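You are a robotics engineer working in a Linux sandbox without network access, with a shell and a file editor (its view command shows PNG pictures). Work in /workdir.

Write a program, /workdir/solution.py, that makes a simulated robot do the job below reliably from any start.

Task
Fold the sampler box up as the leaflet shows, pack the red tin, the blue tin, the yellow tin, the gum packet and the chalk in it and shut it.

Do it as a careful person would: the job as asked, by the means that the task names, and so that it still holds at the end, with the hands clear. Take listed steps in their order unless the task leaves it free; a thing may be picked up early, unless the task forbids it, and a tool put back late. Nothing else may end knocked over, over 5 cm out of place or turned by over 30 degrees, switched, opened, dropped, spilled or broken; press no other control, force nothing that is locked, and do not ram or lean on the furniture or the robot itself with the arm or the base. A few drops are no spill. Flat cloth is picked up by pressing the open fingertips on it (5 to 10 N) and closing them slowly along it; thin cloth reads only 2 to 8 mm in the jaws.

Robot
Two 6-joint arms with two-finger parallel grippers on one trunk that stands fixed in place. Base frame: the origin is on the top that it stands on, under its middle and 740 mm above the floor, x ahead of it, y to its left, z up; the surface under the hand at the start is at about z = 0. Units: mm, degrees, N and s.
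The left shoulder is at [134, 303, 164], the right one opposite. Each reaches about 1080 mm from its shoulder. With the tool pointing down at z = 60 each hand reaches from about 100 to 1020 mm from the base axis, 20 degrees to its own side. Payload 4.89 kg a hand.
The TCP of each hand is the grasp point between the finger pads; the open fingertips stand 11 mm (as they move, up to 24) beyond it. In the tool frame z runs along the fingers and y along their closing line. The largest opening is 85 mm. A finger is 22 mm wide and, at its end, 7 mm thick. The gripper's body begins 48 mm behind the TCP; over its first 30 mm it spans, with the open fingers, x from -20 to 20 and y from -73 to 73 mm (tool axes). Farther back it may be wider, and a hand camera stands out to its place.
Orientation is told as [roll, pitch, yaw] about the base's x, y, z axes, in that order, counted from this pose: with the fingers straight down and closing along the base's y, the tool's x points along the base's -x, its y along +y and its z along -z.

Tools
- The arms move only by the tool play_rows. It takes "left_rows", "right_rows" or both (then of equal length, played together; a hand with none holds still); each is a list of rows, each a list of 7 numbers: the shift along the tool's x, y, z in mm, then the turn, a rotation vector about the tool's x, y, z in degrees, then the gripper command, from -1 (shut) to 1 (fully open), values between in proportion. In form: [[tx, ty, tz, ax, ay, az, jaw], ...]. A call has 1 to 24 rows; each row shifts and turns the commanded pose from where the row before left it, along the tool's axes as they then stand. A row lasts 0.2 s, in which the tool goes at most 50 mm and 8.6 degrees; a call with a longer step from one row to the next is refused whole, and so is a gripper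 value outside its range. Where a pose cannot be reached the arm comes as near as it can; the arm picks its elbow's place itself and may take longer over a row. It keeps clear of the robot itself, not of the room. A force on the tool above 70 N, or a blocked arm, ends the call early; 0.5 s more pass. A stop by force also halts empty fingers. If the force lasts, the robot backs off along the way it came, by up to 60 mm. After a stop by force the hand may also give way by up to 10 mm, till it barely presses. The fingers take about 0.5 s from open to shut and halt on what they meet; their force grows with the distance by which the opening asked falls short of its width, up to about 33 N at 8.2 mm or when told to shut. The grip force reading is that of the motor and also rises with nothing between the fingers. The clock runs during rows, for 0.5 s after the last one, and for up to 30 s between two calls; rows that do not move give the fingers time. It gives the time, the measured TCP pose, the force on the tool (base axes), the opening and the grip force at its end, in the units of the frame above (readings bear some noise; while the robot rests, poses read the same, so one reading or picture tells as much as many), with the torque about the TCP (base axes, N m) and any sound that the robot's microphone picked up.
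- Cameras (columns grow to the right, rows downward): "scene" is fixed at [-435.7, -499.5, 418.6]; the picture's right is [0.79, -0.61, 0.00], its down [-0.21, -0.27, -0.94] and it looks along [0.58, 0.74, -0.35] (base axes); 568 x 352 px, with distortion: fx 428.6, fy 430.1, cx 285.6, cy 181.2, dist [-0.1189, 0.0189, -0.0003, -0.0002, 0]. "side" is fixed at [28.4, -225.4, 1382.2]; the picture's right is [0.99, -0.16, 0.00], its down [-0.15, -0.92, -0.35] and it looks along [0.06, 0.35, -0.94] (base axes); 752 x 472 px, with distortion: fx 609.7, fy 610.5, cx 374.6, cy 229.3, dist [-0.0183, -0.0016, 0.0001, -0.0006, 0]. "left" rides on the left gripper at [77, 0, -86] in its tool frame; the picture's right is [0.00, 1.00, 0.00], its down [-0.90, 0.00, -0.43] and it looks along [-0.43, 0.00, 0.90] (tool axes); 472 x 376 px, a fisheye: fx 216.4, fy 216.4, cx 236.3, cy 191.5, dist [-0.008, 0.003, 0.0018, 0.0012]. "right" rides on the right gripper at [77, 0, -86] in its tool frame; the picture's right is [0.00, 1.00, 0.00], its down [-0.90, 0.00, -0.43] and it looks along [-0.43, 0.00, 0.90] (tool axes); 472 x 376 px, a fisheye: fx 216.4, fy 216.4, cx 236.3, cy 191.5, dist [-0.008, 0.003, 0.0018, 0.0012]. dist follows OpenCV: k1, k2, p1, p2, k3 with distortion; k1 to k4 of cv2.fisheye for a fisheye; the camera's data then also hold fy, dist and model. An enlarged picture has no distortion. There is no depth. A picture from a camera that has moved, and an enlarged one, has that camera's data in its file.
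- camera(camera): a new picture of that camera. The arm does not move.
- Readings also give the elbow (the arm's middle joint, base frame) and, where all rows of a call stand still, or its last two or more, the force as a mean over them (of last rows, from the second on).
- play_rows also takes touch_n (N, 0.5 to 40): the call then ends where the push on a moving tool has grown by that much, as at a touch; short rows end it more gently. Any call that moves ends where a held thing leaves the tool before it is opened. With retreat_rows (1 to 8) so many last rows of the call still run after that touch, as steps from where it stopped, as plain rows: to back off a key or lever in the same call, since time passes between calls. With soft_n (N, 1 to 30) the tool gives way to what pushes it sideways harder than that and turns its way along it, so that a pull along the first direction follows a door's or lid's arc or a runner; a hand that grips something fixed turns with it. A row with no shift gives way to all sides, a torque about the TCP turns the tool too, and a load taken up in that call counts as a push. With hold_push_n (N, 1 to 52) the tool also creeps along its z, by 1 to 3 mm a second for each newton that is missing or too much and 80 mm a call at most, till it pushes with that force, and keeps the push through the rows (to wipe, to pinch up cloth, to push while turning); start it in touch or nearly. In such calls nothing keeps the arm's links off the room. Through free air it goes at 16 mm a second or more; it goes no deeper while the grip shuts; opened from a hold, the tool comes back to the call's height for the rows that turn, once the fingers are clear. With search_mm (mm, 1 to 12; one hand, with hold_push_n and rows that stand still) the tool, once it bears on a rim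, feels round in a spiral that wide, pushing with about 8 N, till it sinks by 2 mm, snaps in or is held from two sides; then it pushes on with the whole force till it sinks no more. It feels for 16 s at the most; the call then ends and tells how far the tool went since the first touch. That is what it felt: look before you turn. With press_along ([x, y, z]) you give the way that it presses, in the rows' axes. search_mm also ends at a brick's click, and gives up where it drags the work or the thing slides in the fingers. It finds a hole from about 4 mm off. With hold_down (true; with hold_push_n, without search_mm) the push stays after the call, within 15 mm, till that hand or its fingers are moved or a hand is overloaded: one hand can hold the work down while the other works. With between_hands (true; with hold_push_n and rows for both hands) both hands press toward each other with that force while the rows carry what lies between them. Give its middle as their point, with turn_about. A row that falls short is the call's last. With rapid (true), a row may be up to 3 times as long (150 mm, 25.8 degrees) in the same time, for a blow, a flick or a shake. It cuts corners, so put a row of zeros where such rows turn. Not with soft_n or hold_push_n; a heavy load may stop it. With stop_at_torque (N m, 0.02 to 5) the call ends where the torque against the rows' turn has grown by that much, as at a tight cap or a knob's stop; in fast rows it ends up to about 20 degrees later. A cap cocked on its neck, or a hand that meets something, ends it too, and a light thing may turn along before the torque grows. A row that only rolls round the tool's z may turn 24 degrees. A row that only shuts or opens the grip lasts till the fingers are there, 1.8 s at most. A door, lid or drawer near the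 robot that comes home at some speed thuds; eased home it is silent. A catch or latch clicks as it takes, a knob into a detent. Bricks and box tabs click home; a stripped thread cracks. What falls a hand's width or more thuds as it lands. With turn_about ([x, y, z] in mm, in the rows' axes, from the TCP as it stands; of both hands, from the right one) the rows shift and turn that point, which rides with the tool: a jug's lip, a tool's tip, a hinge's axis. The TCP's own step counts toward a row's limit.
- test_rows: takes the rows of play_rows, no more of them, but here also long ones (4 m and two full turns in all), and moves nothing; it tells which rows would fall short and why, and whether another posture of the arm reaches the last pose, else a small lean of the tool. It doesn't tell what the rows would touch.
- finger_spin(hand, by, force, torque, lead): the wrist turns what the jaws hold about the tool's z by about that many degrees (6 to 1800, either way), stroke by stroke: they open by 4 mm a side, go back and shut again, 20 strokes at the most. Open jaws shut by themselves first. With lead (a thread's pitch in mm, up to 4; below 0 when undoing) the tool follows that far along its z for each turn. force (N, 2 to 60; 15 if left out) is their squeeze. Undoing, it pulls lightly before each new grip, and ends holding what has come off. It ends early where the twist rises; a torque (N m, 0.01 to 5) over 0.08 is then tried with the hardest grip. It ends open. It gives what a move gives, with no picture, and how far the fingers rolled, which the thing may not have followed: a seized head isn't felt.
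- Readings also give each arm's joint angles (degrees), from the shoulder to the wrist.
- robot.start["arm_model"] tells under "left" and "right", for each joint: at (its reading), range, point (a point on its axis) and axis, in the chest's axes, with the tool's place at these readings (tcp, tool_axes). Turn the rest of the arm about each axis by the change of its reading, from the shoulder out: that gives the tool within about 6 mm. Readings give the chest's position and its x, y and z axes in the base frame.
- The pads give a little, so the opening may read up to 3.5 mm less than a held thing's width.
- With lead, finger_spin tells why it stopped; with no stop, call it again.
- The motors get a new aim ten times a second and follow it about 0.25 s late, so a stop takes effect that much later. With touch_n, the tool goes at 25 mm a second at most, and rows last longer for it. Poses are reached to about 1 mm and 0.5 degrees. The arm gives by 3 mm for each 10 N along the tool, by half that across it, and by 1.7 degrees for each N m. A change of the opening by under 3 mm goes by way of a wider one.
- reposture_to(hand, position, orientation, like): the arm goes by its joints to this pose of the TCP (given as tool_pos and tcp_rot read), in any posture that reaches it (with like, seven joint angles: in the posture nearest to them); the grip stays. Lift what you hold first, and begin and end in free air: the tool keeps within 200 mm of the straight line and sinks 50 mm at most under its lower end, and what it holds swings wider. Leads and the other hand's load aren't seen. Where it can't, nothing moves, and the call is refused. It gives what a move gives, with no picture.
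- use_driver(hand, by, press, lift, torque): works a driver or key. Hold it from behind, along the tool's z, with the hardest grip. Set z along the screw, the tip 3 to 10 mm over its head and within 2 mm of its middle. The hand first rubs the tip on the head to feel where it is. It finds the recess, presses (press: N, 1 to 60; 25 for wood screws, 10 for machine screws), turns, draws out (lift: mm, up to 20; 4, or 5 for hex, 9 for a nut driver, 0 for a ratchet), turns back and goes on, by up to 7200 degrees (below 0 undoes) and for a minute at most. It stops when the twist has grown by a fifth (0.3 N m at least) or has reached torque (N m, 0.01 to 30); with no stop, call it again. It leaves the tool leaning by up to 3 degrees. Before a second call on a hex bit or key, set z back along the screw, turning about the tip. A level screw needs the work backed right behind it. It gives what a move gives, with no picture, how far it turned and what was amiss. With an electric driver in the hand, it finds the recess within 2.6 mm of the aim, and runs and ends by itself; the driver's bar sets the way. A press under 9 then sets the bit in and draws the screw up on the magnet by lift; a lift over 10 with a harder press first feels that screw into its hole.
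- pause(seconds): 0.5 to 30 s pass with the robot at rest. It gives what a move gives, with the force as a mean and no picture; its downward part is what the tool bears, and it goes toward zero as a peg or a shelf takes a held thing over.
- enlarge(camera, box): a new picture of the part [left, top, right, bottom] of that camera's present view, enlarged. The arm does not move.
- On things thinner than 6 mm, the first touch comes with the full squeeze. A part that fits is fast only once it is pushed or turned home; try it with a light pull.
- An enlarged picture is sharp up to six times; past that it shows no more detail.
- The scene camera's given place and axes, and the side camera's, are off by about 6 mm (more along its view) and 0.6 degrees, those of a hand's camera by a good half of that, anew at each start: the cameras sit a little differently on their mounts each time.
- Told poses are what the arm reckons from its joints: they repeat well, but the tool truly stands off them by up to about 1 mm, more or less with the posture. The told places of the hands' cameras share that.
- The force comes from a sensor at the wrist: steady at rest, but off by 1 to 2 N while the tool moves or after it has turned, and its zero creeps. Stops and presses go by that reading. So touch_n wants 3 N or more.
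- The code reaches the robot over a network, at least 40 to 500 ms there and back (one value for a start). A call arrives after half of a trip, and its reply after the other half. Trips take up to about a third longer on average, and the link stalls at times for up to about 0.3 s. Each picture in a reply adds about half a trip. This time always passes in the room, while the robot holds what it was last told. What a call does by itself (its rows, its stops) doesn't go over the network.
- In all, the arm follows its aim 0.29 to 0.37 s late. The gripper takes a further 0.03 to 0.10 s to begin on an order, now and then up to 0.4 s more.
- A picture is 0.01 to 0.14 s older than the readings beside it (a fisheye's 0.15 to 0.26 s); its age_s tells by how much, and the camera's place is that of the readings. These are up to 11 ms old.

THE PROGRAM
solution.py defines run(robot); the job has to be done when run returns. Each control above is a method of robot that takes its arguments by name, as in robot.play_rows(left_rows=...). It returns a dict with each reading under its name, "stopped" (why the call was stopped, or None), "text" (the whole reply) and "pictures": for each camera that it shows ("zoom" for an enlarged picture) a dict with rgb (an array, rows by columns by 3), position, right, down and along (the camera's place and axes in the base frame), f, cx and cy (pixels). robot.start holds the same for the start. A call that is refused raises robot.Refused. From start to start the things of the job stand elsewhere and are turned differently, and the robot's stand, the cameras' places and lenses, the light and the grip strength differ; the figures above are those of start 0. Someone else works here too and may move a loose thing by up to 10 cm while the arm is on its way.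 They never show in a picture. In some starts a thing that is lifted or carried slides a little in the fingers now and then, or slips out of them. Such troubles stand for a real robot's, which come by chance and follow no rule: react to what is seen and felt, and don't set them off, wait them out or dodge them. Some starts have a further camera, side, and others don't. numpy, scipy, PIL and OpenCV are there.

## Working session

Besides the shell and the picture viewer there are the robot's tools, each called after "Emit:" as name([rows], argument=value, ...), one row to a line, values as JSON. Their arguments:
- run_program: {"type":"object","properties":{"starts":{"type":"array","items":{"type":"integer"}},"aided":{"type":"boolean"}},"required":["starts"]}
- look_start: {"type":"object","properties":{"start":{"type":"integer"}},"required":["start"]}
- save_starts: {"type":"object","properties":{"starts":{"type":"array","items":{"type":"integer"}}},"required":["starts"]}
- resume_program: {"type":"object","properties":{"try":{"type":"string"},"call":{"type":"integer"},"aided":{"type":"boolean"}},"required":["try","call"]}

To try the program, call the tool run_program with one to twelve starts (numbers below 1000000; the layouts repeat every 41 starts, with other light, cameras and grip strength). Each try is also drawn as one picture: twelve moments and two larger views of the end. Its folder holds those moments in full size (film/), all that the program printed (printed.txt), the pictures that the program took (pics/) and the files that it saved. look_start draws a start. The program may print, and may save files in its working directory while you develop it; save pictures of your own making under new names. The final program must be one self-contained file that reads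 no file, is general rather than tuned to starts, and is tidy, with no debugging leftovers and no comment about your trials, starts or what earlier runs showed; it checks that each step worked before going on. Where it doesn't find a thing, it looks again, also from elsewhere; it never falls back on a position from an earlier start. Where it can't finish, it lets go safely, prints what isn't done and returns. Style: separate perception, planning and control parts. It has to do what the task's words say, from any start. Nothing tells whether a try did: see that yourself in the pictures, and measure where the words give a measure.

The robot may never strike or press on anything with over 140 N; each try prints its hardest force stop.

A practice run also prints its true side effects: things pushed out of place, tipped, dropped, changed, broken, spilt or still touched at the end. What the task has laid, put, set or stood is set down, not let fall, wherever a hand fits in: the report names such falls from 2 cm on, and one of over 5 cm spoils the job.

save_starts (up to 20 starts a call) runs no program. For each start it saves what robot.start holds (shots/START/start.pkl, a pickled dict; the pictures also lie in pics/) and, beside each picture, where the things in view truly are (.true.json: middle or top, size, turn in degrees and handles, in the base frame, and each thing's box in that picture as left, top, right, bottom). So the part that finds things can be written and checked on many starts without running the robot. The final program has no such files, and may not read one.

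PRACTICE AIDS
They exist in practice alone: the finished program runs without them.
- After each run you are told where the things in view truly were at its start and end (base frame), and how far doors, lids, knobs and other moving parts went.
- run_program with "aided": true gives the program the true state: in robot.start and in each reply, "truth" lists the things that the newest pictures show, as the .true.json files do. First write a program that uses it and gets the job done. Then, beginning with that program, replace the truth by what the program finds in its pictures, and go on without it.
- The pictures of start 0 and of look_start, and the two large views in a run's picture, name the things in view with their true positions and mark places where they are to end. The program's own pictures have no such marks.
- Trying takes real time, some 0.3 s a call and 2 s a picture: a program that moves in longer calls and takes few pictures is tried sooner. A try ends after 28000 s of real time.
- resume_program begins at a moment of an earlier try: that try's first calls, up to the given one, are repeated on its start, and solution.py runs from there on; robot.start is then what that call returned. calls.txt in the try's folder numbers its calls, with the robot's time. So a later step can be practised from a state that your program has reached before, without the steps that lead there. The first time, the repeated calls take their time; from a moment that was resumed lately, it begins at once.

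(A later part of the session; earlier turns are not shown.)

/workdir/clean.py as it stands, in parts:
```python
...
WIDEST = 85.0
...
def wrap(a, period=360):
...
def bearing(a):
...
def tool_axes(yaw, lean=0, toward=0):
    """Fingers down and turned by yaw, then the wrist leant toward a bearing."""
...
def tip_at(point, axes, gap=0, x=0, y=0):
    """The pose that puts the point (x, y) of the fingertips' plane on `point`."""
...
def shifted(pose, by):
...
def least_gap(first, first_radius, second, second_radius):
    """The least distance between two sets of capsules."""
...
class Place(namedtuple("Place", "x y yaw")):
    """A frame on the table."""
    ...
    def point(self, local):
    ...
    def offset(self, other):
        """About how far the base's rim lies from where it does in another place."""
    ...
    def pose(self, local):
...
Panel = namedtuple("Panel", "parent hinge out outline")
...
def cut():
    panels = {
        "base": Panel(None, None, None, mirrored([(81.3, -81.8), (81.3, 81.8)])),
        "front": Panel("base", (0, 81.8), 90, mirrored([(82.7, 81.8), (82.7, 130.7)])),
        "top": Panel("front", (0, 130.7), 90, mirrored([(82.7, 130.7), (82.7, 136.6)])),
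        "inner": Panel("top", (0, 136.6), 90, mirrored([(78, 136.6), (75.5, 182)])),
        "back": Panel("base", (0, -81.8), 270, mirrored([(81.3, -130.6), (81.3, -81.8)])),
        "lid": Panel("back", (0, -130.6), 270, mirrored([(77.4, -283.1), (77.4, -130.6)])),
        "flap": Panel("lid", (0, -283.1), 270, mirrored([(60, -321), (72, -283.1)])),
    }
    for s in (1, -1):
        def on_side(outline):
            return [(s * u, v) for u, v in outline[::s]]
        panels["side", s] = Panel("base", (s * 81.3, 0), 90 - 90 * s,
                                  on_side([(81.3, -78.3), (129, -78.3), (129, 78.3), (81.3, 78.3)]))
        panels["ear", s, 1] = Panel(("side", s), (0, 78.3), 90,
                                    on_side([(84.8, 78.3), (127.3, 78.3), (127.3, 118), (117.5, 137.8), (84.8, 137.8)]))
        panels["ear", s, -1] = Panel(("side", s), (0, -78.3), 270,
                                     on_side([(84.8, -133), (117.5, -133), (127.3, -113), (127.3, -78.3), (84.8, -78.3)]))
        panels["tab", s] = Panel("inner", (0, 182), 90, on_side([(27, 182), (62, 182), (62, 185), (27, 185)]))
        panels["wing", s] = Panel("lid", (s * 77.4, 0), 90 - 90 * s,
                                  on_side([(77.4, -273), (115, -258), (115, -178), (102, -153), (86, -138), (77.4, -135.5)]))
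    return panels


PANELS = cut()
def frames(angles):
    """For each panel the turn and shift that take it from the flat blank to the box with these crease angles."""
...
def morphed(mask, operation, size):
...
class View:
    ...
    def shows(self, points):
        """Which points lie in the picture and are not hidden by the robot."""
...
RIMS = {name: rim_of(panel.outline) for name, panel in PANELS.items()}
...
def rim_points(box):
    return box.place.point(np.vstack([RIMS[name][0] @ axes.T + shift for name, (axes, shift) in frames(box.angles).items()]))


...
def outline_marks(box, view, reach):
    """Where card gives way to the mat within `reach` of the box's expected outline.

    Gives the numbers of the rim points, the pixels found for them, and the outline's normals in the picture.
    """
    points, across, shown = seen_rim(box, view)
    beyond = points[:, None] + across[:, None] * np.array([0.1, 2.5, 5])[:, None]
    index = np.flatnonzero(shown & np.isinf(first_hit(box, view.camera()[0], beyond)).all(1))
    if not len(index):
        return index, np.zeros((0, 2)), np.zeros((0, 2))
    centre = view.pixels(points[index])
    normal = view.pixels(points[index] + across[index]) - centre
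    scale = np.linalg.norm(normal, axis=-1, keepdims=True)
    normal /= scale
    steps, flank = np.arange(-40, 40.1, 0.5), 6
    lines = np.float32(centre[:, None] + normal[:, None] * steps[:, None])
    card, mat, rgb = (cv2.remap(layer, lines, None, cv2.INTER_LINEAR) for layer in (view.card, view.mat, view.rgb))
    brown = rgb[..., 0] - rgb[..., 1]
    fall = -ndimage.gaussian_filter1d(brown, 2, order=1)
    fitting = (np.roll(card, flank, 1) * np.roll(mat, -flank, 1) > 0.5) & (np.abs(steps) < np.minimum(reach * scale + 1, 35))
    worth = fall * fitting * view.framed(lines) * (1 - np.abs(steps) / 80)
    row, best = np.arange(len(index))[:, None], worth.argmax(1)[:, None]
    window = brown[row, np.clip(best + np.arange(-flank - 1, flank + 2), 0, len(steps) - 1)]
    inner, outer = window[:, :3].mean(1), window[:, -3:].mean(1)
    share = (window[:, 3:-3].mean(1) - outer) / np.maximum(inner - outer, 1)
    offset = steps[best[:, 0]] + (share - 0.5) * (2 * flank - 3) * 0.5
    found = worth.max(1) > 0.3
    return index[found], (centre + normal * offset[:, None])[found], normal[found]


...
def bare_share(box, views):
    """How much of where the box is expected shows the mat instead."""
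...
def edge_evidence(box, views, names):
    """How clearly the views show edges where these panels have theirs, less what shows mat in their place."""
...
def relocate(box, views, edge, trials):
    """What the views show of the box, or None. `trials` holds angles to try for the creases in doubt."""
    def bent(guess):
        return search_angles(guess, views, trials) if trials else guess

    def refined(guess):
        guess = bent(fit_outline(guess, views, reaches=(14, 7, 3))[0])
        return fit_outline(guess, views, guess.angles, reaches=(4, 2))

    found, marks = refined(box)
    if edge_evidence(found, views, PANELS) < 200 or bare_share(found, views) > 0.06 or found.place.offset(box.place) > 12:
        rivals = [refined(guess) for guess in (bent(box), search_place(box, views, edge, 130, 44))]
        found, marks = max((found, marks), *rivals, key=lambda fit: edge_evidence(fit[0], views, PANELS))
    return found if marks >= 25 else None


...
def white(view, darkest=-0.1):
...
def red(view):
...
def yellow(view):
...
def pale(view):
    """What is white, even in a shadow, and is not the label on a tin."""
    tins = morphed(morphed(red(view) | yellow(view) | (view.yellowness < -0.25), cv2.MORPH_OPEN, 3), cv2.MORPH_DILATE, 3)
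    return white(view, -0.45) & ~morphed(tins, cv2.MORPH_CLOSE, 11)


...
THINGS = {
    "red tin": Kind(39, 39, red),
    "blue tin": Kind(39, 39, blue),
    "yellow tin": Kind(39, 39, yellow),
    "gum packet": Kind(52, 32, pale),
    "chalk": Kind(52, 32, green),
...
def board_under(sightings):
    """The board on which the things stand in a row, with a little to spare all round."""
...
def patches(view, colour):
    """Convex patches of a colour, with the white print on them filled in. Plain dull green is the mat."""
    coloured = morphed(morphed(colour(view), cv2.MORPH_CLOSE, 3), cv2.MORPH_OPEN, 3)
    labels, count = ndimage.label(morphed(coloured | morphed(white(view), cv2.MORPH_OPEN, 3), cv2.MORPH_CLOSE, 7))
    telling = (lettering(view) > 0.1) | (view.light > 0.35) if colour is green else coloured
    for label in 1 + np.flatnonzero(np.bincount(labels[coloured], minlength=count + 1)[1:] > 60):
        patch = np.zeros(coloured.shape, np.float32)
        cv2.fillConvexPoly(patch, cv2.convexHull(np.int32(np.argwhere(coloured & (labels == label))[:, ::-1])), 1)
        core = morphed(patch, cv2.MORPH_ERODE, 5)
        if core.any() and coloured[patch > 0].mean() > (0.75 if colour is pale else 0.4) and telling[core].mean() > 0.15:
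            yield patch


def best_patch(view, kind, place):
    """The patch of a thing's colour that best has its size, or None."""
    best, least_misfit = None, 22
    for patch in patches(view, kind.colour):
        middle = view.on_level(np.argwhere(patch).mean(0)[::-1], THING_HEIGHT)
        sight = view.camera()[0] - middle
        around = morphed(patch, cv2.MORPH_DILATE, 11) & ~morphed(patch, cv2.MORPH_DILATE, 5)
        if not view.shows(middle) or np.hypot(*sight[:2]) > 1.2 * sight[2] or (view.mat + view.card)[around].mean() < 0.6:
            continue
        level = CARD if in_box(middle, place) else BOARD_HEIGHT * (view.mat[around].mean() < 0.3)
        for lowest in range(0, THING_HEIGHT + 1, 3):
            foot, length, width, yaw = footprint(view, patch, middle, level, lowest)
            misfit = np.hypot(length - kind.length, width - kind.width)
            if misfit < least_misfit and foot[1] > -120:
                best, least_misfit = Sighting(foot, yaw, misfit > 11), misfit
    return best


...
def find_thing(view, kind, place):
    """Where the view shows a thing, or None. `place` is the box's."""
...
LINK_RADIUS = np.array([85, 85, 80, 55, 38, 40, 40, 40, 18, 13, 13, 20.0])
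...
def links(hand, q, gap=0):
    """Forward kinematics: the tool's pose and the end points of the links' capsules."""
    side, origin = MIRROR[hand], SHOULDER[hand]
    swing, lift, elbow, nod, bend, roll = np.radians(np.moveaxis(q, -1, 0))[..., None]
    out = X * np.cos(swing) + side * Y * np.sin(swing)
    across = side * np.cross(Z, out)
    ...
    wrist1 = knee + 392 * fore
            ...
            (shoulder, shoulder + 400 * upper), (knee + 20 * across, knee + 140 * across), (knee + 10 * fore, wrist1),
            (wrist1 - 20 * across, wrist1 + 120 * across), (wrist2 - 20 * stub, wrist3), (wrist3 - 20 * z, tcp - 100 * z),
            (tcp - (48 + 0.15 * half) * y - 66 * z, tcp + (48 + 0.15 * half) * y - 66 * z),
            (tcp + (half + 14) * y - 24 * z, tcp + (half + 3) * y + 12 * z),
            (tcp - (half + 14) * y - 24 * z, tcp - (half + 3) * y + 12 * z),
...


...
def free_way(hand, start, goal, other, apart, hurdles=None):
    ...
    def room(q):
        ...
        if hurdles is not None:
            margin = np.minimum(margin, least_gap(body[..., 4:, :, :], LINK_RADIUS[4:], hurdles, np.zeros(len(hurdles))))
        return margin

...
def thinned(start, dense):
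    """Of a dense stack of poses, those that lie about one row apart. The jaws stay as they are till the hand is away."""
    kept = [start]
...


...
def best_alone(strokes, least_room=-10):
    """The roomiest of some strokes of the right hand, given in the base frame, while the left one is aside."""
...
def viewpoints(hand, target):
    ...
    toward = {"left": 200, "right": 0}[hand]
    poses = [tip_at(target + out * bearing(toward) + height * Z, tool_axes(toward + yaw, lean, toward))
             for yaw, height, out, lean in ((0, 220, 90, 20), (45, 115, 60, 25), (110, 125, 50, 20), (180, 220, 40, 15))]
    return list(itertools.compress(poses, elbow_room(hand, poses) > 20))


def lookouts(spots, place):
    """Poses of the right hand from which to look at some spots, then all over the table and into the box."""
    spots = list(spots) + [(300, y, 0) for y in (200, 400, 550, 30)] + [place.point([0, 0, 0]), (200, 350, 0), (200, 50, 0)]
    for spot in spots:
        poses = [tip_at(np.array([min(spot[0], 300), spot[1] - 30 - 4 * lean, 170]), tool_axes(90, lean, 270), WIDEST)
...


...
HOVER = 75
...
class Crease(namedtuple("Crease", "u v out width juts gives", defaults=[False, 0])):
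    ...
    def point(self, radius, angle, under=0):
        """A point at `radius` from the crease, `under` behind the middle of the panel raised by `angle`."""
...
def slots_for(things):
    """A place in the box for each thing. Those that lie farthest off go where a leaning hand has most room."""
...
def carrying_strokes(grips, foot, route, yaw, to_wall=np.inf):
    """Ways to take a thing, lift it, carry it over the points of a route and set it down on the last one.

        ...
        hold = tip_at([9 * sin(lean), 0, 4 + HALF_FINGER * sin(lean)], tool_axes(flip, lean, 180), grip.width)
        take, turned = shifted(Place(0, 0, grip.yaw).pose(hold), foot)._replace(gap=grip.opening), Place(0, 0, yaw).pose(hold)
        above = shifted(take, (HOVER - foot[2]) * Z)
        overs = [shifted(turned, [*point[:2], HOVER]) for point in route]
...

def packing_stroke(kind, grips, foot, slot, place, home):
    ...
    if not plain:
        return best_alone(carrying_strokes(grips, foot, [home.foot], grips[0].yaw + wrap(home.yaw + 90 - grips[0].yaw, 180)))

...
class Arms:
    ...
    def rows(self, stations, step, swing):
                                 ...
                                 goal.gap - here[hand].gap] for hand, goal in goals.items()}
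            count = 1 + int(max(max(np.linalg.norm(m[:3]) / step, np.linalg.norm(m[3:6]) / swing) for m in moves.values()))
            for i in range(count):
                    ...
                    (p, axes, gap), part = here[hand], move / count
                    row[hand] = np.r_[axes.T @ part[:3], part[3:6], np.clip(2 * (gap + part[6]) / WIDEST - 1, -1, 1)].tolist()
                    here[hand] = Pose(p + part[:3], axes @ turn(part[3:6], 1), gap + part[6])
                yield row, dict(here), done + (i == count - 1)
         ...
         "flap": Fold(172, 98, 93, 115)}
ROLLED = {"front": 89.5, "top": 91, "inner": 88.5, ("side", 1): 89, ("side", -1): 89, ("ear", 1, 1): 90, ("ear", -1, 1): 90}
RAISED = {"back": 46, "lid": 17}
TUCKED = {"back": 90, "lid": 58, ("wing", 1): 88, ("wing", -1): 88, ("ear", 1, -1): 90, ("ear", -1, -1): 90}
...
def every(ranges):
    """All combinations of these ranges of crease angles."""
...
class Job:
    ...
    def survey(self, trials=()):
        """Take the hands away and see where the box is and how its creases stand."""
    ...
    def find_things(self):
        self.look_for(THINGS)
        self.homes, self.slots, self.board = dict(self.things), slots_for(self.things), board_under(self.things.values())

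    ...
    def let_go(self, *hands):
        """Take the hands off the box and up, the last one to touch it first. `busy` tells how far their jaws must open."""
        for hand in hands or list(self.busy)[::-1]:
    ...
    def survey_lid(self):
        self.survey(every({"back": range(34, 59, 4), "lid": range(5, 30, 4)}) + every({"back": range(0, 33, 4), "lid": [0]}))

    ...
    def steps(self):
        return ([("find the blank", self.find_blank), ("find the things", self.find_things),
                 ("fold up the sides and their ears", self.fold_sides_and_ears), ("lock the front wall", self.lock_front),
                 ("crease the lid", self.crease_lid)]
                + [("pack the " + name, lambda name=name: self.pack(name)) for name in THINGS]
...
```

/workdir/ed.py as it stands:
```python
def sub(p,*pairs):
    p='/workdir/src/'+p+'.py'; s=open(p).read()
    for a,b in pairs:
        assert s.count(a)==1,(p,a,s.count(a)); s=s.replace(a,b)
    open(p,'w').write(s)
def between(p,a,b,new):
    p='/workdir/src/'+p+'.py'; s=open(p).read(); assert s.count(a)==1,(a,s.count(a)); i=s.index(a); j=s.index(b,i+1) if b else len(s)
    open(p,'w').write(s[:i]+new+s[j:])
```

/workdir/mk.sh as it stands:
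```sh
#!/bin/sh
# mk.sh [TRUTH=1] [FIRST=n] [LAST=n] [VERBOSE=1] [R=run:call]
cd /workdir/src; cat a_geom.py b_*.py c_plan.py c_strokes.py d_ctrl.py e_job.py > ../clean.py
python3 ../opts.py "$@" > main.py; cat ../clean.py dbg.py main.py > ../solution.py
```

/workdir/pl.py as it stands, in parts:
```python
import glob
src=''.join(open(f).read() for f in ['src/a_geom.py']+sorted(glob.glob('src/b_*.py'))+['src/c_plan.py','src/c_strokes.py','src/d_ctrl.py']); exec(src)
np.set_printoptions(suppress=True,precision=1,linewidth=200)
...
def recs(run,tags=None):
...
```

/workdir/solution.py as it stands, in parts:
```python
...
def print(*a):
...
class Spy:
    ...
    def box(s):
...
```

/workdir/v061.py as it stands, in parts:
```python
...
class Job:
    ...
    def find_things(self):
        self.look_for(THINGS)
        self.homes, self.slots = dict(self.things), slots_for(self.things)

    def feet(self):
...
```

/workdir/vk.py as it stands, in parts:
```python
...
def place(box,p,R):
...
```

```bash
cd /workdir; export OMP_NUM_THREADS=1; cat > t.py <<'E'
exec(open('ed.py').read())
sub('b_1model',('''        panels["ear", s, -1] = Panel(("side", s), (0, -78.3), 270,
                                     on_side([(84.8, -133), (117.5, -133), (127.3, -113), (127.3, -78.3), (84.8, -78.3)]))''',
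'''        panels["ear", s, -1] = Panel(("side", s), (0, -78.3), 270, on_side(
            [(84.8, -133), (117.5, -133), (127.3, -113), (127.3, -78.3), (84.8, -78.3)]))'''),
('''        panels["ear", s, 1] = Panel(("side", s), (0, 78.3), 90,
                                    on_side([(84.8, 78.3), (127.3, 78.3), (127.3, 118), (117.5, 137.8), (84.8, 137.8)]))''',
'''        panels["ear", s, 1] = Panel(("side", s), (0, 78.3), 90, on_side(
            [(84.8, 78.3), (127.3, 78.3), (127.3, 118), (117.5, 137.8), (84.8, 137.8)]))'''),
('''        panels["side", s] = Panel("base", (s * 81.3, 0), 90 - 90 * s,
                                  on_side([(81.3, -78.3), (129, -78.3), (129, 78.3), (81.3, 78.3)]))''',
'''        panels["side", s] = Panel("base", (s * 81.3, 0), 90 - 90 * s, on_side(
            [(81.3, -78.3), (129, -78.3), (129, 78.3), (81.3, 78.3)]))'''),
('''        panels["wing", s] = Panel("lid", (s * 77.4, 0), 90 - 90 * s,
                                  on_side([(77.4, -273), (115, -258), (115, -178), (102, -153), (86, -138), (77.4, -135.5)]))''',
'''        panels["wing", s] = Panel("lid", (s * 77.4, 0), 90 - 90 * s, on_side(
            [(77.4, -273), (115, -258), (115, -178), (102, -153), (86, -138), (77.4, -135.5)]))'''))
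sub('b_2see',('''    return box.place.point(np.vstack([RIMS[name][0] @ axes.T + shift for name, (axes, shift) in frames(box.angles).items()]))''',
'''    rims = [RIMS[name][0] @ axes.T + shift for name, (axes, shift) in frames(box.angles).items()]
    return box.place.point(np.vstack(rims))'''),
('''    fitting = (np.roll(card, flank, 1) * np.roll(mat, -flank, 1) > 0.5) & (np.abs(steps) < np.minimum(reach * scale + 1, 35))''',
'''    near = np.abs(steps) < np.minimum(reach * scale + 1, 35)
    fitting = near & (np.roll(card, flank, 1) * np.roll(mat, -flank, 1) > 0.5)'''),
('''    if edge_evidence(found, views, PANELS) < 200 or bare_share(found, views) > 0.06 or found.place.offset(box.place) > 12:''',
'''    doubtful = edge_evidence(found, views, PANELS) < 200 or bare_share(found, views) > 0.06
    if doubtful or found.place.offset(box.place) > 12:'''))
sub('b_3things',('''    tins = morphed(morphed(red(view) | yellow(view) | (view.yellowness < -0.25), cv2.MORPH_OPEN, 3), cv2.MORPH_DILATE, 3)
    return white(view, -0.45) & ~morphed(tins, cv2.MORPH_CLOSE, 11)''',
'''    tins = morphed(red(view) | yellow(view) | (view.yellowness < -0.25), cv2.MORPH_OPEN, 3)
    return white(view, -0.45) & ~morphed(morphed(tins, cv2.MORPH_DILATE, 3), cv2.MORPH_CLOSE, 11)'''),
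('''        if core.any() and coloured[patch > 0].mean() > (0.75 if colour is pale else 0.4) and telling[core].mean() > 0.15:''',
'''        filled = coloured[patch > 0].mean() > (0.75 if colour is pale else 0.4)
        if filled and core.any() and telling[core].mean() > 0.15:'''),
('''        if not view.shows(middle) or np.hypot(*sight[:2]) > 1.2 * sight[2] or (view.mat + view.card)[around].mean() < 0.6:''',
'''        slanting = np.hypot(*sight[:2]) > 1.2 * sight[2]
        if slanting or not view.shows(middle) or (view.mat + view.card)[around].mean() < 0.6:'''))
sub('c_plan',('''            (wrist1 - 20 * across, wrist1 + 120 * across), (wrist2 - 20 * stub, wrist3), (wrist3 - 20 * z, tcp - 100 * z),
''','''            (wrist1 - 20 * across, wrist1 + 120 * across), (wrist2 - 20 * stub, wrist3),
            (wrist3 - 20 * z, tcp - 100 * z),
'''),
('''            margin = np.minimum(margin, least_gap(body[..., 4:, :, :], LINK_RADIUS[4:], hurdles, np.zeros(len(hurdles))))''',
'''            off_box = least_gap(body[..., 4:, :, :], LINK_RADIUS[4:], hurdles, np.zeros(len(hurdles)))
            margin = np.minimum(margin, off_box)'''),
('''    """Of a dense stack of poses, those that lie about one row apart. The jaws stay as they are till the hand is away."""''',
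'''    """Of a dense stack of poses, those about one row apart. The jaws stay as they are till the hand is away."""'''),
('''    poses = [tip_at(target + out * bearing(toward) + height * Z, tool_axes(toward + yaw, lean, toward))
             for yaw, height, out, lean in ((0, 220, 90, 20), (45, 115, 60, 25), (110, 125, 50, 20), (180, 220, 40, 15))]''',
'''    stands = (0, 220, 90, 20), (45, 115, 60, 25), (110, 125, 50, 20), (180, 220, 40, 15)
    poses = [tip_at(target + out * bearing(toward) + height * Z, tool_axes(toward + yaw, lean, toward))
             for yaw, height, out, lean in stands]'''),
('''    spots = list(spots) + [(300, y, 0) for y in (200, 400, 550, 30)] + [place.point([0, 0, 0]), (200, 350, 0), (200, 50, 0)]
    for spot in spots:''','''    for spot in [*spots, (300, 200), (300, 400), (300, 550), (300, 30), (place.x, place.y), (200, 350), (200, 50)]:'''))
sub('c_strokes',('''        take, turned = shifted(Place(0, 0, grip.yaw).pose(hold), foot)._replace(gap=grip.opening), Place(0, 0, yaw).pose(hold)
        above = shifted(take, (HOVER - foot[2]) * Z)''','''        take = shifted(Place(0, 0, grip.yaw).pose(hold), foot)._replace(gap=grip.opening)
        above, turned = shifted(take, (HOVER - foot[2]) * Z), Place(0, 0, yaw).pose(hold)'''),
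('''        return best_alone(carrying_strokes(grips, foot, [home.foot], grips[0].yaw + wrap(home.yaw + 90 - grips[0].yaw, 180)))''',
'''        yaw = grips[0].yaw + wrap(home.yaw + 90 - grips[0].yaw, 180)
        return best_alone(carrying_strokes(grips, foot, [home.foot], yaw))'''))
sub('d_ctrl',('''            count = 1 + int(max(max(np.linalg.norm(m[:3]) / step, np.linalg.norm(m[3:6]) / swing) for m in moves.values()))''',
'''            count = 1 + int(max(max(np.linalg.norm(move[:3]) / step, np.linalg.norm(move[3:6]) / swing)
                                for move in moves.values()))'''),
('''                    row[hand] = np.r_[axes.T @ part[:3], part[3:6], np.clip(2 * (gap + part[6]) / WIDEST - 1, -1, 1)].tolist()
''','''                    jaw = np.clip(2 * (gap + part[6]) / WIDEST - 1, -1, 1)
                    row[hand] = np.r_[axes.T @ part[:3], part[3:6], jaw].tolist()
'''))
sub('e_job',('''ROLLED = {"front": 89.5, "top": 91, "inner": 88.5, ("side", 1): 89, ("side", -1): 89, ("ear", 1, 1): 90, ("ear", -1, 1): 90}''',
'''ROLLED = {"front": 89.5, "top": 91, "inner": 88.5, ("side", 1): 89, ("side", -1): 89,
          ("ear", 1, 1): 90, ("ear", -1, 1): 90}'''),
('''        self.homes, self.slots, self.board = dict(self.things), slots_for(self.things), board_under(self.things.values())''',
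'''        self.homes, self.slots = dict(self.things), slots_for(self.things)
        self.board = board_under(self.things.values())'''),
('''        """Take the hands off the box and up, the last one to touch it first. `busy` tells how far their jaws must open."""''',
'''        """Take the hands off and up, the last one to touch first. `busy` tells how far their jaws must open."""'''),
('''        self.survey(every({"back": range(34, 59, 4), "lid": range(5, 30, 4)}) + every({"back": range(0, 33, 4), "lid": [0]}))''',
'''        raised = every({"back": range(34, 59, 4), "lid": range(5, 30, 4)})
        self.survey(raised + every({"back": range(0, 33, 4), "lid": [0]}))'''),
('''                 ("fold up the sides and their ears", self.fold_sides_and_ears), ("lock the front wall", self.lock_front),
                 ("crease the lid", self.crease_lid)]''','''                 ("fold up the sides and their ears", self.fold_sides_and_ears),
                 ("lock the front wall", self.lock_front), ("crease the lid", self.crease_lid)]'''))
E
python3 t.py; ./mk.sh MAXFAIL=8; awk 'length>120{print FNR": "$0}' clean.py; timeout 500 ./dry.sh 4 8 | tail; cat > t.py <<'E'
exec(open('pl.py').read())
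n=0
for r in list(recs((62,101),['survey']))[::6]:
    e=relocate(r['prior'],r['V'](),r['edge'],r['ranges']); print(round(e.place.offset(r['est'].place),2),end=' ')
for r in list(recs((62,101),['thing']))[::3]:
    f=find_thing(r['V']()[0],THINGS[r['name']],Place(*r['place'])); print((f is None)==(r['found'] is None) and (f is None or round(np.linalg.norm(f.foot-r['found'][0]),1)),end=' ')
E
python3 t.py; cp clean.py solution.py; cp clean.py v063.py
```

```text
PRINT The box is folded, packed and shut. [4, 8]
front room 2 at x=16 [4]
room left 14 [4, 8]
room right 15 [4]
room right 5 [8]
room right 6 [8]
0.0 0.0 0.0 0.0 0.0 0.0 0.0 0.0 0.0 0.0 0.0 0.0 
```

Emit:
run_program(starts=[40,125,127,130,131,134,139,147,149,153,159,160], aided=false)

```text
start 40: the program ran to its end; ended at 1273 s after 743 calls; force stops 0; side effects: none; picture: runs/063_start40/film.png
truly, at the start (base frame, mm): sampler box middle [82.0, 220.0, 2.0], turned 169.0 degrees; tin middle [301.0, 380.0, 18.0], turned -102.0 degrees; sampler box inside top [82.0, 218.0, 3.0], turned 169.0 degrees; tin middle [305.0, 310.0, 18.0], turned -87.0 degrees; tin middle [309.0, 240.0, 18.0], turned -72.0 degrees; gum packet middle [313.0, 163.0, 18.0], turned -87.0 degrees; chalk middle [318.0, 80.0, 18.0], turned -87.0 degrees; leaflet middle [492.0, 246.0, 133.0], turned -93.0 degrees; order board middle [309.0, 230.0, 7.0], turned -87.0 degrees; painting t-shirt middle [88.0, 674.0, 38.0], its own corners (two of the hem, then the upper outer ends) [[80.0, 754.0, 6.0], [91.0, 682.0, 5.0], [-10.0, 625.0, 5.0], [164.0, 729.0, 5.0]], the middle of its top edge [64.0, 586.0, 12.0], 20% lying open; basket middle [79.0, 678.0, 35.0], turned 180.0 degrees; tube socket middle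 [359.0, -230.0, 21.0], turned -90.0 degrees; sampler box left back ear middle [166.0, 96.0, 2.0], turned to 0.0 degrees (shut 90.0, open 0.0); sampler box left side middle [186.0, 200.0, 2.0], turned to 0.0 degrees (shut 90.0, open 0.0); yoke middle [284.0, -222.0, 16.0], turned -90.0 degrees; sampler box left lid wing middle [136.0, -4.0, 2.0], turned to 0.0 degrees (shut 90.0, open 0.0)
truly, at the end (base frame, mm): sampler box middle [106.0, 210.0, 2.0], turned 172.0 degrees; tin middle [53.0, 186.0, 12.0], turned -20.0 degrees; sampler box inside top [106.0, 209.0, 3.0], turned 172.0 degrees; tin middle [99.0, 180.0, 12.0], turned -5.0 degrees; tin middle [147.0, 172.0, 12.0], turned 10.0 degrees; gum packet middle [74.0, 243.0, 12.0], turned -8.0 degrees; chalk middle [146.0, 232.0, 12.0], turned -8.0 degrees; sampler box lid middle [106.0, 206.0, 46.0], turned to 91.9 degrees (shut 90.0, open 0.0); sampler box left lid wing middle [183.0, 197.0, 28.0], turned to 87.7 degrees (shut 90.0, open 0.0); sampler box left side middle [187.0, 199.0, 26.0], turned to 89.4 degrees (shut 90.0, open 0.0); sampler box left back ear middle [149.0, 125.0, 26.0], turned to 90.0 degrees (shut 90.0, open 0.0); sampler box wall top middle [118.0, 288.0, 50.0], turned to 91.0 degrees (shut 90.0, open 0.0); sampler box back wall middle [95.0, 130.0, 26.0], turned to 90.5 degrees (shut 90.0, open 0.0); sampler box left front ear middle [170.0, 281.0, 26.0], turned to 89.6 degrees (shut 90.0, open 0.0); sampler box lid flap middle [116.0, 278.0, 24.0], turned to 99.0 degrees (shut 90.0, open 0.0); sampler box inner wall middle [117.0, 284.0, 26.0], turned to 88.2 degrees (shut 90.0, open 0.0)
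truly, parts that move: sampler box left back ear turns from 90 (shut) to 0 (open) degrees: 0 at the start, -10.4 to 144.2 on the way, 90 at the end; sampler box left side turns from 90 (shut) to 0 (open) degrees: 0 at the start, 0 to 139.5 on the way, 89.4 at the end; sampler box left lid wing turns from 90 (shut) to 0 (open) degrees: 0 at the start, 0 to 95.6 on the way, 87.7 at the end; sampler box back wall turns from 90 (shut) to 0 (open) degrees: -0 at the start, -1 to 90.5 on the way, 90.5 at the end; sampler box lid turns from 90 (shut) to 0 (open) degrees: 0 at the start, -1.4 to 91.9 on the way, 91.9 at the end; sampler box right back ear turns from 90 (shut) to 0 (open) degrees: 0 at the start, -17.3 to 145.2 on the way, 86.9 at the end; sampler box left front ear turns from 90 (shut) to 0 (open) degrees: -0 at the start, -10.4 to 144.5 on the way, 89.6 at the end; sampler box right side turns from 90 (shut) to 0 (open) degrees: 0 at the start, 0 to 142.4 on the way, 89.5 at the end
The box is folded, packed and shut.

start 125: the program ran to its end; ended at 1327 s after 791 calls; force stops 0; side effects: none; picture: runs/063_start125/film.png
truly, at the start (base frame, mm): sampler box middle [71.0, 277.0, 2.0], turned 179.0 degrees; tin middle [324.0, 94.0, 18.0], turned 82.0 degrees; sampler box inside top [71.0, 276.0, 3.0], turned 179.0 degrees; tin middle [316.0, 163.0, 18.0], turned 97.0 degrees; tin middle [308.0, 233.0, 18.0], turned 112.0 degrees; gum packet middle [299.0, 309.0, 18.0], turned 97.0 degrees; chalk middle [290.0, 392.0, 18.0], turned 97.0 degrees; leaflet middle [516.0, 181.0, 133.0], turned -97.0 degrees; order board middle [307.0, 243.0, 7.0], turned 97.0 degrees; sampler box left front ear middle [179.0, 382.0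, 2.0], turned to -0.0 degrees (shut 90.0, open 0.0); tube socket middle [359.0, -230.0, 21.0], turned -90.0 degrees; yoke middle [284.0, -222.0, 16.0], turned -90.0 degrees; sampler box left side middle [177.0, 275.0, 2.0], turned to 0.0 degrees (shut 90.0, open 0.0)
truly, at the end (base frame, mm): sampler box middle [108.0, 210.0, 2.0], turned 172.0 degrees; tin middle [150.0, 170.0, 12.0], turned 164.0 degrees; sampler box inside top [108.0, 209.0, 3.0], turned 172.0 degrees; tin middle [102.0, 176.0, 12.0], turned 175.0 degrees; tin middle [54.0, 182.0, 12.0], turned -166.0 degrees; gum packet middle [146.0, 230.0, 12.0], turned 173.0 degrees; chalk middle [76.0, 239.0, 12.0], turned 173.0 degrees; sampler box lid middle [107.0, 206.0, 46.0], turned to 92.0 degrees (shut 90.0, open 0.0); sampler box left lid wing middle [185.0, 197.0, 28.0], turned to 87.7 degrees (shut 90.0, open 0.0); sampler box left side middle [189.0, 199.0, 26.0], turned to 89.4 degrees (shut 90.0, open 0.0); sampler box left back ear middle [152.0, 125.0, 26.0], turned to 90.0 degrees (shut 90.0, open 0.0); sampler box wall top middle [119.0, 288.0, 50.0], turned to 90.4 degrees (shut 90.0, open 0.0); sampler box back wall middle [97.0, 130.0, 26.0], turned to 90.5 degrees (shut 90.0, open 0.0); sampler box left front ear middle [171.0, 281.0, 26.0], turned to 89.6 degrees (shut 90.0, open 0.0); sampler box lid flap middle [117.0, 278.0, 24.0], turned to 97.7 degrees (shut 90.0, open 0.0); sampler box inner wall middle [118.0, 284.0, 26.0], turned to 88.7 degrees (shut 90.0, open 0.0)
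truly, parts that move: sampler box left front ear turns from 90 (shut) to 0 (open) degrees: -0 at the start, -11.7 to 145.8 on the way, 89.6 at the end; sampler box left side turns from 90 (shut) to 0 (open) degrees: 0 at the start, 0 to 140.1 on the way, 89.4 at the end; sampler box right back ear turns from 90 (shut) to 0 (open) degrees: 0 at the start, -17.6 to 144.8 on the way, 87 at the end; sampler box right side turns from 90 (shut) to 0 (open) degrees: 0 at the start, 0 to 142.5 on the way, 89.4 at the end; sampler box right lid wing turns from 90 (shut) to 0 (open) degrees: 0 at the start, 0 to 97.3 on the way, 87.2 at the end; sampler box back wall turns from 90 (shut) to 0 (open) degrees: -0 at the start, -1.5 to 90.5 on the way, 90.5 at the end; sampler box right front ear turns from 90 (shut) to 0 (open) degrees: -0 at the start, -17.7 to 145.7 on the way, 89.6 at the end; sampler box lid turns from 90 (shut) to 0 (open) degrees: 0 at the start, -1.4 to 92 on the way, 92 at the end
Trying again: the red tin is not in the jaws
Trying again: the blue tin has been moved
The box is folded, packed and shut.

start 127: the program ran to its end; ended at 1492 s after 791 calls; force stops 0; side effects: none; picture: runs/063_start127/film.png
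truly, at the start (base frame, mm): sampler box middle [83.0, 246.0, 2.0], turned 176.0 degrees; tin middle [265.0, 261.0, 18.0], turned -100.0 degrees; sampler box inside top [83.0, 245.0, 3.0], turned 176.0 degrees; tin middle [271.0, 191.0, 18.0], turned -85.0 degrees; tin middle [277.0, 122.0, 18.0], turned -70.0 degrees; gum packet middle [283.0, 45.0, 18.0], turned -85.0 degrees; chalk middle [289.0, -38.0, 18.0], turned -85.0 degrees; leaflet middle [537.0, 202.0, 133.0], turned -80.0 degrees; order board middle [277.0, 112.0, 7.0], turned -85.0 degrees; sampler box left back ear middle [182.0, 135.0, 2.0], turned to 0.0 degrees (shut 90.0, open 0.0); sampler box left lid wing middle [165.0, 31.0, 2.0], turned to 0.0 degrees (shut 90.0, open 0.0); painting t-shirt middle [88.0, 674.0, 38.0], its own corners (two of the hem, then the upper outer ends) [[80.0, 754.0, 6.0], [91.0, 682.0, 5.0], [-10.0, 625.0, 5.0], [164.0, 729.0, 5.0]], the middle of its top edge [64.0, 586.0, 12.0], 20% lying open; basket middle [79.0, 678.0, 35.0], turned 180.0 degrees; tube socket middle [359.0, -230.0, 21.0], turned -90.0 degrees; sampler box left side middle [189.0, 240.0, 2.0], turned to 0.0 degrees (shut 90.0, open 0.0); yoke middle [284.0, -222.0, 16.0], turned -90.0 degrees
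truly, at the end (base frame, mm): sampler box middle [107.0, 209.0, 2.0], turned 172.0 degrees; tin middle [51.0, 184.0, 12.0], turned -18.0 degrees; sampler box inside top [106.0, 208.0, 3.0], turned 172.0 degrees; tin middle [100.0, 177.0, 12.0], turned -3.0 degrees; tin middle [149.0, 170.0, 12.0], turned 12.0 degrees; gum packet middle [74.0, 239.0, 12.0], turned -8.0 degrees; chalk middle [143.0, 229.0, 12.0], turned -8.0 degrees; sampler box lid middle [106.0, 205.0, 46.0], turned to 92.0 degrees (shut 90.0, open 0.0); sampler box left lid wing middle [183.0, 196.0, 28.0], turned to 87.8 degrees (shut 90.0, open 0.0); sampler box left side middle [187.0, 198.0, 26.0], turned to 89.5 degrees (shut 90.0, open 0.0); sampler box left back ear middle [150.0, 124.0, 26.0], turned to 90.0 degrees (shut 90.0, open 0.0); sampler box wall top middle [118.0, 287.0, 49.0], turned to 91.5 degrees (shut 90.0, open 0.0); sampler box back wall middle [95.0, 129.0, 26.0], turned to 90.5 degrees (shut 90.0, open 0.0); sampler box left front ear middle [170.0, 280.0, 26.0], turned to 89.6 degrees (shut 90.0, open 0.0); sampler box lid flap middle [116.0, 276.0, 24.0], turned to 99.2 degrees (shut 90.0, open 0.0); sampler box inner wall middle [117.0, 283.0, 26.0], turned to 87.6 degrees (shut 90.0, open 0.0)
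truly, parts that move: sampler box left back ear turns from 90 (shut) to 0 (open) degrees: 0 at the start, -14.7 to 146.3 on the way, 90 at the end; sampler box left lid wing turns from 90 (shut) to 0 (open) degrees: 0 at the start, 0 to 99.4 on the way, 87.8 at the end; sampler box left side turns from 90 (shut) to 0 (open) degrees: 0 at the start, 0 to 141.6 on the way, 89.5 at the end; sampler box right back ear turns from 90 (shut) to 0 (open) degrees: 0 at the start, -15 to 145.3 on the way, 86.9 at the end; sampler box back wall turns from 90 (shut) to 0 (open) degrees: -0 at the start, -1.1 to 90.5 on the way, 90.5 at the end; sampler box right lid wing turns from 90 (shut) to 0 (open) degrees: 0 at the start, 0 to 95.7 on the way, 87.3 at the end; sampler box lid turns from 90 (shut) to 0 (open) degrees: 0 at the start, -1.4 to 92 on the way, 92 at the end; sampler box right side turns from 90 (shut) to 0 (open) degrees: 0 at the start, 0 to 141.7 on the way, 89.5 at the end
The box is folded, packed and shut.

start 130: the program ran to its end; ended at 832 s after 411 calls; force stops 0; side effects: sampler front is still touched; sampler inner is still touched; picture: runs/063_start130/film.png
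truly, at the start (base frame, mm): sampler box middle [146.0, 199.0, 2.0], turned 174.0 degrees; tin middle [359.0, 404.0, 18.0], turned -110.0 degrees; sampler box inside top [146.0, 197.0, 3.0], turned 174.0 degrees; tin middle [354.0, 334.0, 18.0], turned -95.0 degrees; tin middle [348.0, 264.0, 18.0], turned -80.0 degrees; gum packet middle [342.0, 187.0, 18.0], turned -95.0 degrees; chalk middle [335.0, 105.0, 18.0], turned -95.0 degrees; leaflet middle [601.0, 241.0, 133.0], turned -97.0 degrees; tube socket middle [409.0, -230.0, 21.0], turned -90.0 degrees; sampler box left back ear middle [240.0, 83.0, 2.0], turned to 0.0 degrees (shut 90.0, open 0.0); sampler box left lid wing middle [219.0, -19.0, 2.0], turned to 0.0 degrees (shut 90.0, open 0.0); yoke middle [334.0, -222.0, 16.0], turned -90.0 degrees; order board middle [347.0, 254.0, 7.0], turned -95.0 degrees; sampler box left side middle [251.0, 188.0, 2.0], turned to 0.0 degrees (shut 90.0, open 0.0); sampler box left front ear middle [262.0, 294.0, 2.0], turned to -0.0 degrees (shut 90.0, open 0.0); empty paint tube middle [239.0, -198.0, 45.0], turned -90.0 degrees
truly, at the end (base frame, mm): sampler box middle [102.0, 198.0, 191.0], turned 90.0 degrees; tin middle [359.0, 404.0, 18.0], turned -110.0 degrees; sampler box inside top [100.0, 198.0, 192.0], turned 90.0 degrees; tin middle [354.0, 334.0, 18.0], turned -95.0 degrees; tin middle [348.0, 264.0, 18.0], turned -80.0 degrees; gum packet middle [342.0, 187.0, 18.0], turned -95.0 degrees; chalk middle [335.0, 105.0, 18.0], turned -95.0 degrees; sampler box left front ear middle [180.0, 165.0, 239.0], turned to 90.0 degrees (shut 90.0, open 0.0); sampler box wall top middle [180.0, 223.0, 233.0], turned to 59.4 degrees (shut 90.0, open 0.0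); sampler box inner wall middle [177.0, 212.0, 214.0], turned to 120.1 degrees (shut 90.0, open 0.0); sampler box front wall middle [183.0, 210.0, 211.0], turned to 90.5 degrees (shut 90.0, open 0.0); sampler box lid middle [-104.0, 194.0, 187.0], turned to -1.0 degrees (shut 90.0, open 0.0); sampler box left side middle [102.0, 139.0, 254.0], turned to 88.3 degrees (shut 90.0, open 0.0); sampler box lid flap middle [-200.0, 192.0, 183.0], turned to -0.0 degrees (shut 90.0, open 0.0); sampler box right front ear middle [180.0, 256.0, 185.0], turned to 90.0 degrees (shut 90.0, open 0.0); sampler box left lid wing middle [-107.0, 112.0, 236.0], turned to 0.4 degrees (shut 90.0, open 0.0)
truly, parts that move: sampler box left back ear turns from 90 (shut) to 0 (open) degrees: 0 at the start, -16.2 to 144.5 on the way, 83.9 at the end; sampler box left lid wing turns from 90 (shut) to 0 (open) degrees: 0 at the start, 0 to 0.4 on the way, 0.4 at the end; sampler box left side turns from 90 (shut) to 0 (open) degrees: 0 at the start, 0 to 142 on the way, 88.3 at the end; sampler box left front ear turns from 90 (shut) to 0 (open) degrees: -0 at the start, -16.3 to 145.6 on the way, 90 at the end; sampler box inner wall turns from 90 (shut) to 0 (open) degrees: 0 at the start, 0 to 123.5 on the way, 120.1 at the end; sampler box right side turns from 90 (shut) to 0 (open) degrees: 0 at the start, 0 to 142.6 on the way, 88.4 at the end; sampler box right front ear turns from 90 (shut) to 0 (open) degrees: -0 at the start, -17.9 to 144.6 on the way, 90 at the end; sampler box right back ear turns from 90 (shut) to 0 (open) degrees: 0 at the start, -17.9 to 145.7 on the way, 84.5 at the end
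Trying again: the box has been moved
Trying again: the tabs have not clicked
Gave up: the box is not to be seen. Not done: lock the front wall; crease the lid; pack the red tin; pack the blue tin; pack the yellow tin; pack the gum packet; pack the chalk; check the packing; shut the lid

start 131: the program ran to its end; ended at 1348 s after 788 calls; force stops 0; side effects: none; picture: runs/063_start131/film.png
truly, at the start (base frame, mm): sampler box middle [66.0, 191.0, 2.0], turned 169.0 degrees; tin middle [324.0, 572.0, 18.0], turned -112.0 degrees; sampler box inside top [65.0, 189.0, 3.0], turned 169.0 degrees; tin middle [315.0, 503.0, 18.0], turned -97.0 degrees; tin middle [306.0, 433.0, 18.0], turned -82.0 degrees; gum packet middle [296.0, 357.0, 18.0], turned -97.0 degrees; chalk middle [285.0, 275.0, 18.0], turned -97.0 degrees; leaflet middle [547.0, 239.0, 133.0], turned -99.0 degrees; tube socket middle [359.0, -230.0, 21.0], turned -90.0 degrees; painting t-shirt middle [88.0, 674.0, 38.0], its own corners (two of the hem, then the upper outer ends) [[80.0, 754.0, 6.0], [91.0, 682.0, 5.0], [-10.0, 625.0, 5.0], [164.0, 729.0, 5.0]], the middle of its top edge [64.0, 586.0, 12.0], 20% lying open; sampler box left back ear middle [150.0, 68.0, 2.0], turned to 0.0 degrees (shut 90.0, open 0.0); sampler box left side middle [169.0, 171.0, 2.0], turned to 0.0 degrees (shut 90.0, open 0.0); yoke middle [284.0, -222.0, 16.0], turned -90.0 degrees; basket middle [79.0, 678.0, 35.0], turned 180.0 degrees; sampler box left front ear middle [189.0, 277.0, 2.0], turned to -0.0 degrees (shut 90.0, open 0.0); empty paint tube middle [189.0, -198.0, 45.0], turned -90.0 degrees
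truly, at the end (base frame, mm): sampler box middle [106.0, 208.0, 2.0], turned 172.0 degrees; tin middle [53.0, 179.0, 12.0], turned -63.0 degrees; sampler box inside top [106.0, 207.0, 3.0], turned 172.0 degrees; tin middle [101.0, 175.0, 12.0], turned 27.0 degrees; tin middle [146.0, 169.0, 12.0], turned 0.0 degrees; gum packet middle [74.0, 238.0, 12.0], turned -8.0 degrees; chalk middle [144.0, 228.0, 12.0], turned -7.0 degrees; sampler box lid middle [106.0, 204.0, 47.0], turned to 91.6 degrees (shut 90.0, open 0.0); sampler box left lid wing middle [183.0, 196.0, 28.0], turned to 87.7 degrees (shut 90.0, open 0.0); sampler box left side middle [187.0, 197.0, 26.0], turned to 89.4 degrees (shut 90.0, open 0.0); sampler box left back ear middle [150.0, 123.0, 26.0], turned to 90.0 degrees (shut 90.0, open 0.0); sampler box wall top middle [117.0, 286.0, 50.0], turned to 90.4 degrees (shut 90.0, open 0.0); sampler box back wall middle [95.0, 128.0, 26.0], turned to 90.5 degrees (shut 90.0, open 0.0); sampler box left front ear middle [169.0, 279.0, 26.0], turned to 89.6 degrees (shut 90.0, open 0.0); sampler box lid flap middle [115.0, 276.0, 25.0], turned to 97.4 degrees (shut 90.0, open 0.0); sampler box inner wall middle [116.0, 282.0, 26.0], turned to 88.8 degrees (shut 90.0, open 0.0)
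truly, parts that move: sampler box left back ear turns from 90 (shut) to 0 (open) degrees: 0 at the start, -11.1 to 143.5 on the way, 90 at the end; sampler box left side turns from 90 (shut) to 0 (open) degrees: 0 at the start, 0 to 139.9 on the way, 89.4 at the end; sampler box left front ear turns from 90 (shut) to 0 (open) degrees: -0 at the start, -11.1 to 145.6 on the way, 89.6 at the end; sampler box front wall turns from 90 (shut) to 0 (open) degrees: -0 at the start, -0 to 90.7 on the way, 89.4 at the end; sampler box wall top turns from 90 (shut) to 0 (open) degrees: -0 at the start, -0 to 97.3 on the way, 90.4 at the end; sampler box inner wall turns from 90 (shut) to 0 (open) degrees: 0 at the start, 0 to 108.2 on the way, 88.8 at the end; sampler box right side turns from 90 (shut) to 0 (open) degrees: 0 at the start, 0 to 141.2 on the way, 89.4 at the end; sampler box right front ear turns from 90 (shut) to 0 (open) degrees: -0 at the start, -13.9 to 144.5 on the way, 89.6 at the end
The box is folded, packed and shut.

start 134: the program ran to its end; ended at 1357 s after 771 calls; force stops 0; side effects: none; picture: runs/063_start134/film.png
truly, at the start (base frame, mm): sampler box middle [130.0, 258.0, 2.0], turned -172.0 degrees; tin middle [375.0, 493.0, 18.0], turned -114.0 degrees; sampler box inside top [130.0, 256.0, 3.0], turned -172.0 degrees; tin middle [364.0, 424.0, 18.0], turned -99.0 degrees; tin middle [354.0, 355.0, 18.0], turned -84.0 degrees; gum packet middle [342.0, 279.0, 18.0], turned -99.0 degrees; chalk middle [329.0, 197.0, 18.0], turned -99.0 degrees; leaflet middle [601.0, 248.0, 133.0], turned -87.0 degrees; painting t-shirt middle [138.0, 674.0, 38.0], its own corners (two of the hem, then the upper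 outer ends) [[130.0, 754.0, 6.0], [141.0, 682.0, 5.0], [40.0, 625.0, 5.0], [214.0, 729.0, 5.0]], the middle of its top edge [114.0, 586.0, 12.0], 20% lying open; basket middle [129.0, 678.0, 35.0], turned 180.0 degrees; sampler box left lid wing middle [253.0, 64.0, 2.0], turned to 0.0 degrees (shut 90.0, open 0.0); tube socket middle [409.0, -230.0, 21.0], turned -90.0 degrees; sampler box left back ear middle [249.0, 168.0, 2.0], turned to 0.0 degrees (shut 90.0, open 0.0); yoke middle [334.0, -222.0, 16.0], turned -90.0 degrees; empty paint tube middle [239.0, -198.0, 45.0], turned -90.0 degrees; sampler box lid flap middle [172.0, -42.0, 2.0], turned to 0.0 degrees (shut 90.0, open 0.0)
truly, at the end (base frame, mm): sampler box middle [105.0, 211.0, 2.0], turned 172.0 degrees; tin middle [51.0, 185.0, 12.0], turned -32.0 degrees; sampler box inside top [104.0, 209.0, 3.0], turned 172.0 degrees; tin middle [101.0, 178.0, 12.0], turned -18.0 degrees; tin middle [146.0, 172.0, 12.0], turned -2.0 degrees; gum packet middle [75.0, 241.0, 12.0], turned -8.0 degrees; chalk middle [144.0, 231.0, 12.0], turned -9.0 degrees; sampler box lid middle [104.0, 206.0, 46.0], turned to 91.9 degrees (shut 90.0, open 0.0); sampler box left lid wing middle [181.0, 198.0, 28.0], turned to 87.7 degrees (shut 90.0, open 0.0); sampler box left side middle [185.0, 199.0, 26.0], turned to 89.4 degrees (shut 90.0, open 0.0); sampler box left back ear middle [148.0, 126.0, 26.0], turned to 90.0 degrees (shut 90.0, open 0.0); sampler box wall top middle [116.0, 289.0, 49.0], turned to 91.2 degrees (shut 90.0, open 0.0); sampler box back wall middle [93.0, 130.0, 26.0], turned to 90.5 degrees (shut 90.0, open 0.0); sampler box left front ear middle [168.0, 281.0, 26.0], turned to 89.6 degrees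 (shut 90.0, open 0.0); sampler box lid flap middle [114.0, 278.0, 24.0], turned to 99.3 degrees (shut 90.0, open 0.0); sampler box inner wall middle [115.0, 285.0, 26.0], turned to 88.0 degrees (shut 90.0, open 0.0)
truly, parts that move: sampler box left lid wing turns from 90 (shut) to 0 (open) degrees: 0 at the start, 0 to 96.8 on the way, 87.7 at the end; sampler box left back ear turns from 90 (shut) to 0 (open) degrees: 0 at the start, -11.2 to 144.1 on the way, 90 at the end; sampler box lid flap turns from 90 (shut) to 0 (open) degrees: 0 at the start, 0 to 169.2 on the way, 99.3 at the end; sampler box back wall turns from 90 (shut) to 0 (open) degrees: -0 at the start, -1.7 to 90.5 on the way, 90.5 at the end; sampler box lid turns from 90 (shut) to 0 (open) degrees: 0 at the start, -1.3 to 91.9 on the way, 91.9 at the end; sampler box right back ear turns from 90 (shut) to 0 (open) degrees: 0 at the start, -14.9 to 144.9 on the way, 90 at the end; sampler box right lid wing turns from 90 (shut) to 0 (open) degrees: 0 at the start, 0 to 96 on the way, 87.3 at the end; sampler box left side turns from 90 (shut) to 0 (open) degrees: 0 at the start, 0 to 139.9 on the way, 89.4 at the end
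Trying again: the box has been moved
Trying again: the box has been moved
The box is folded, packed and shut.

start 139: the program ran to its end; ended at 1613 s after 732 calls; force stops 0; side effects: none; picture: runs/063_start139/film.png
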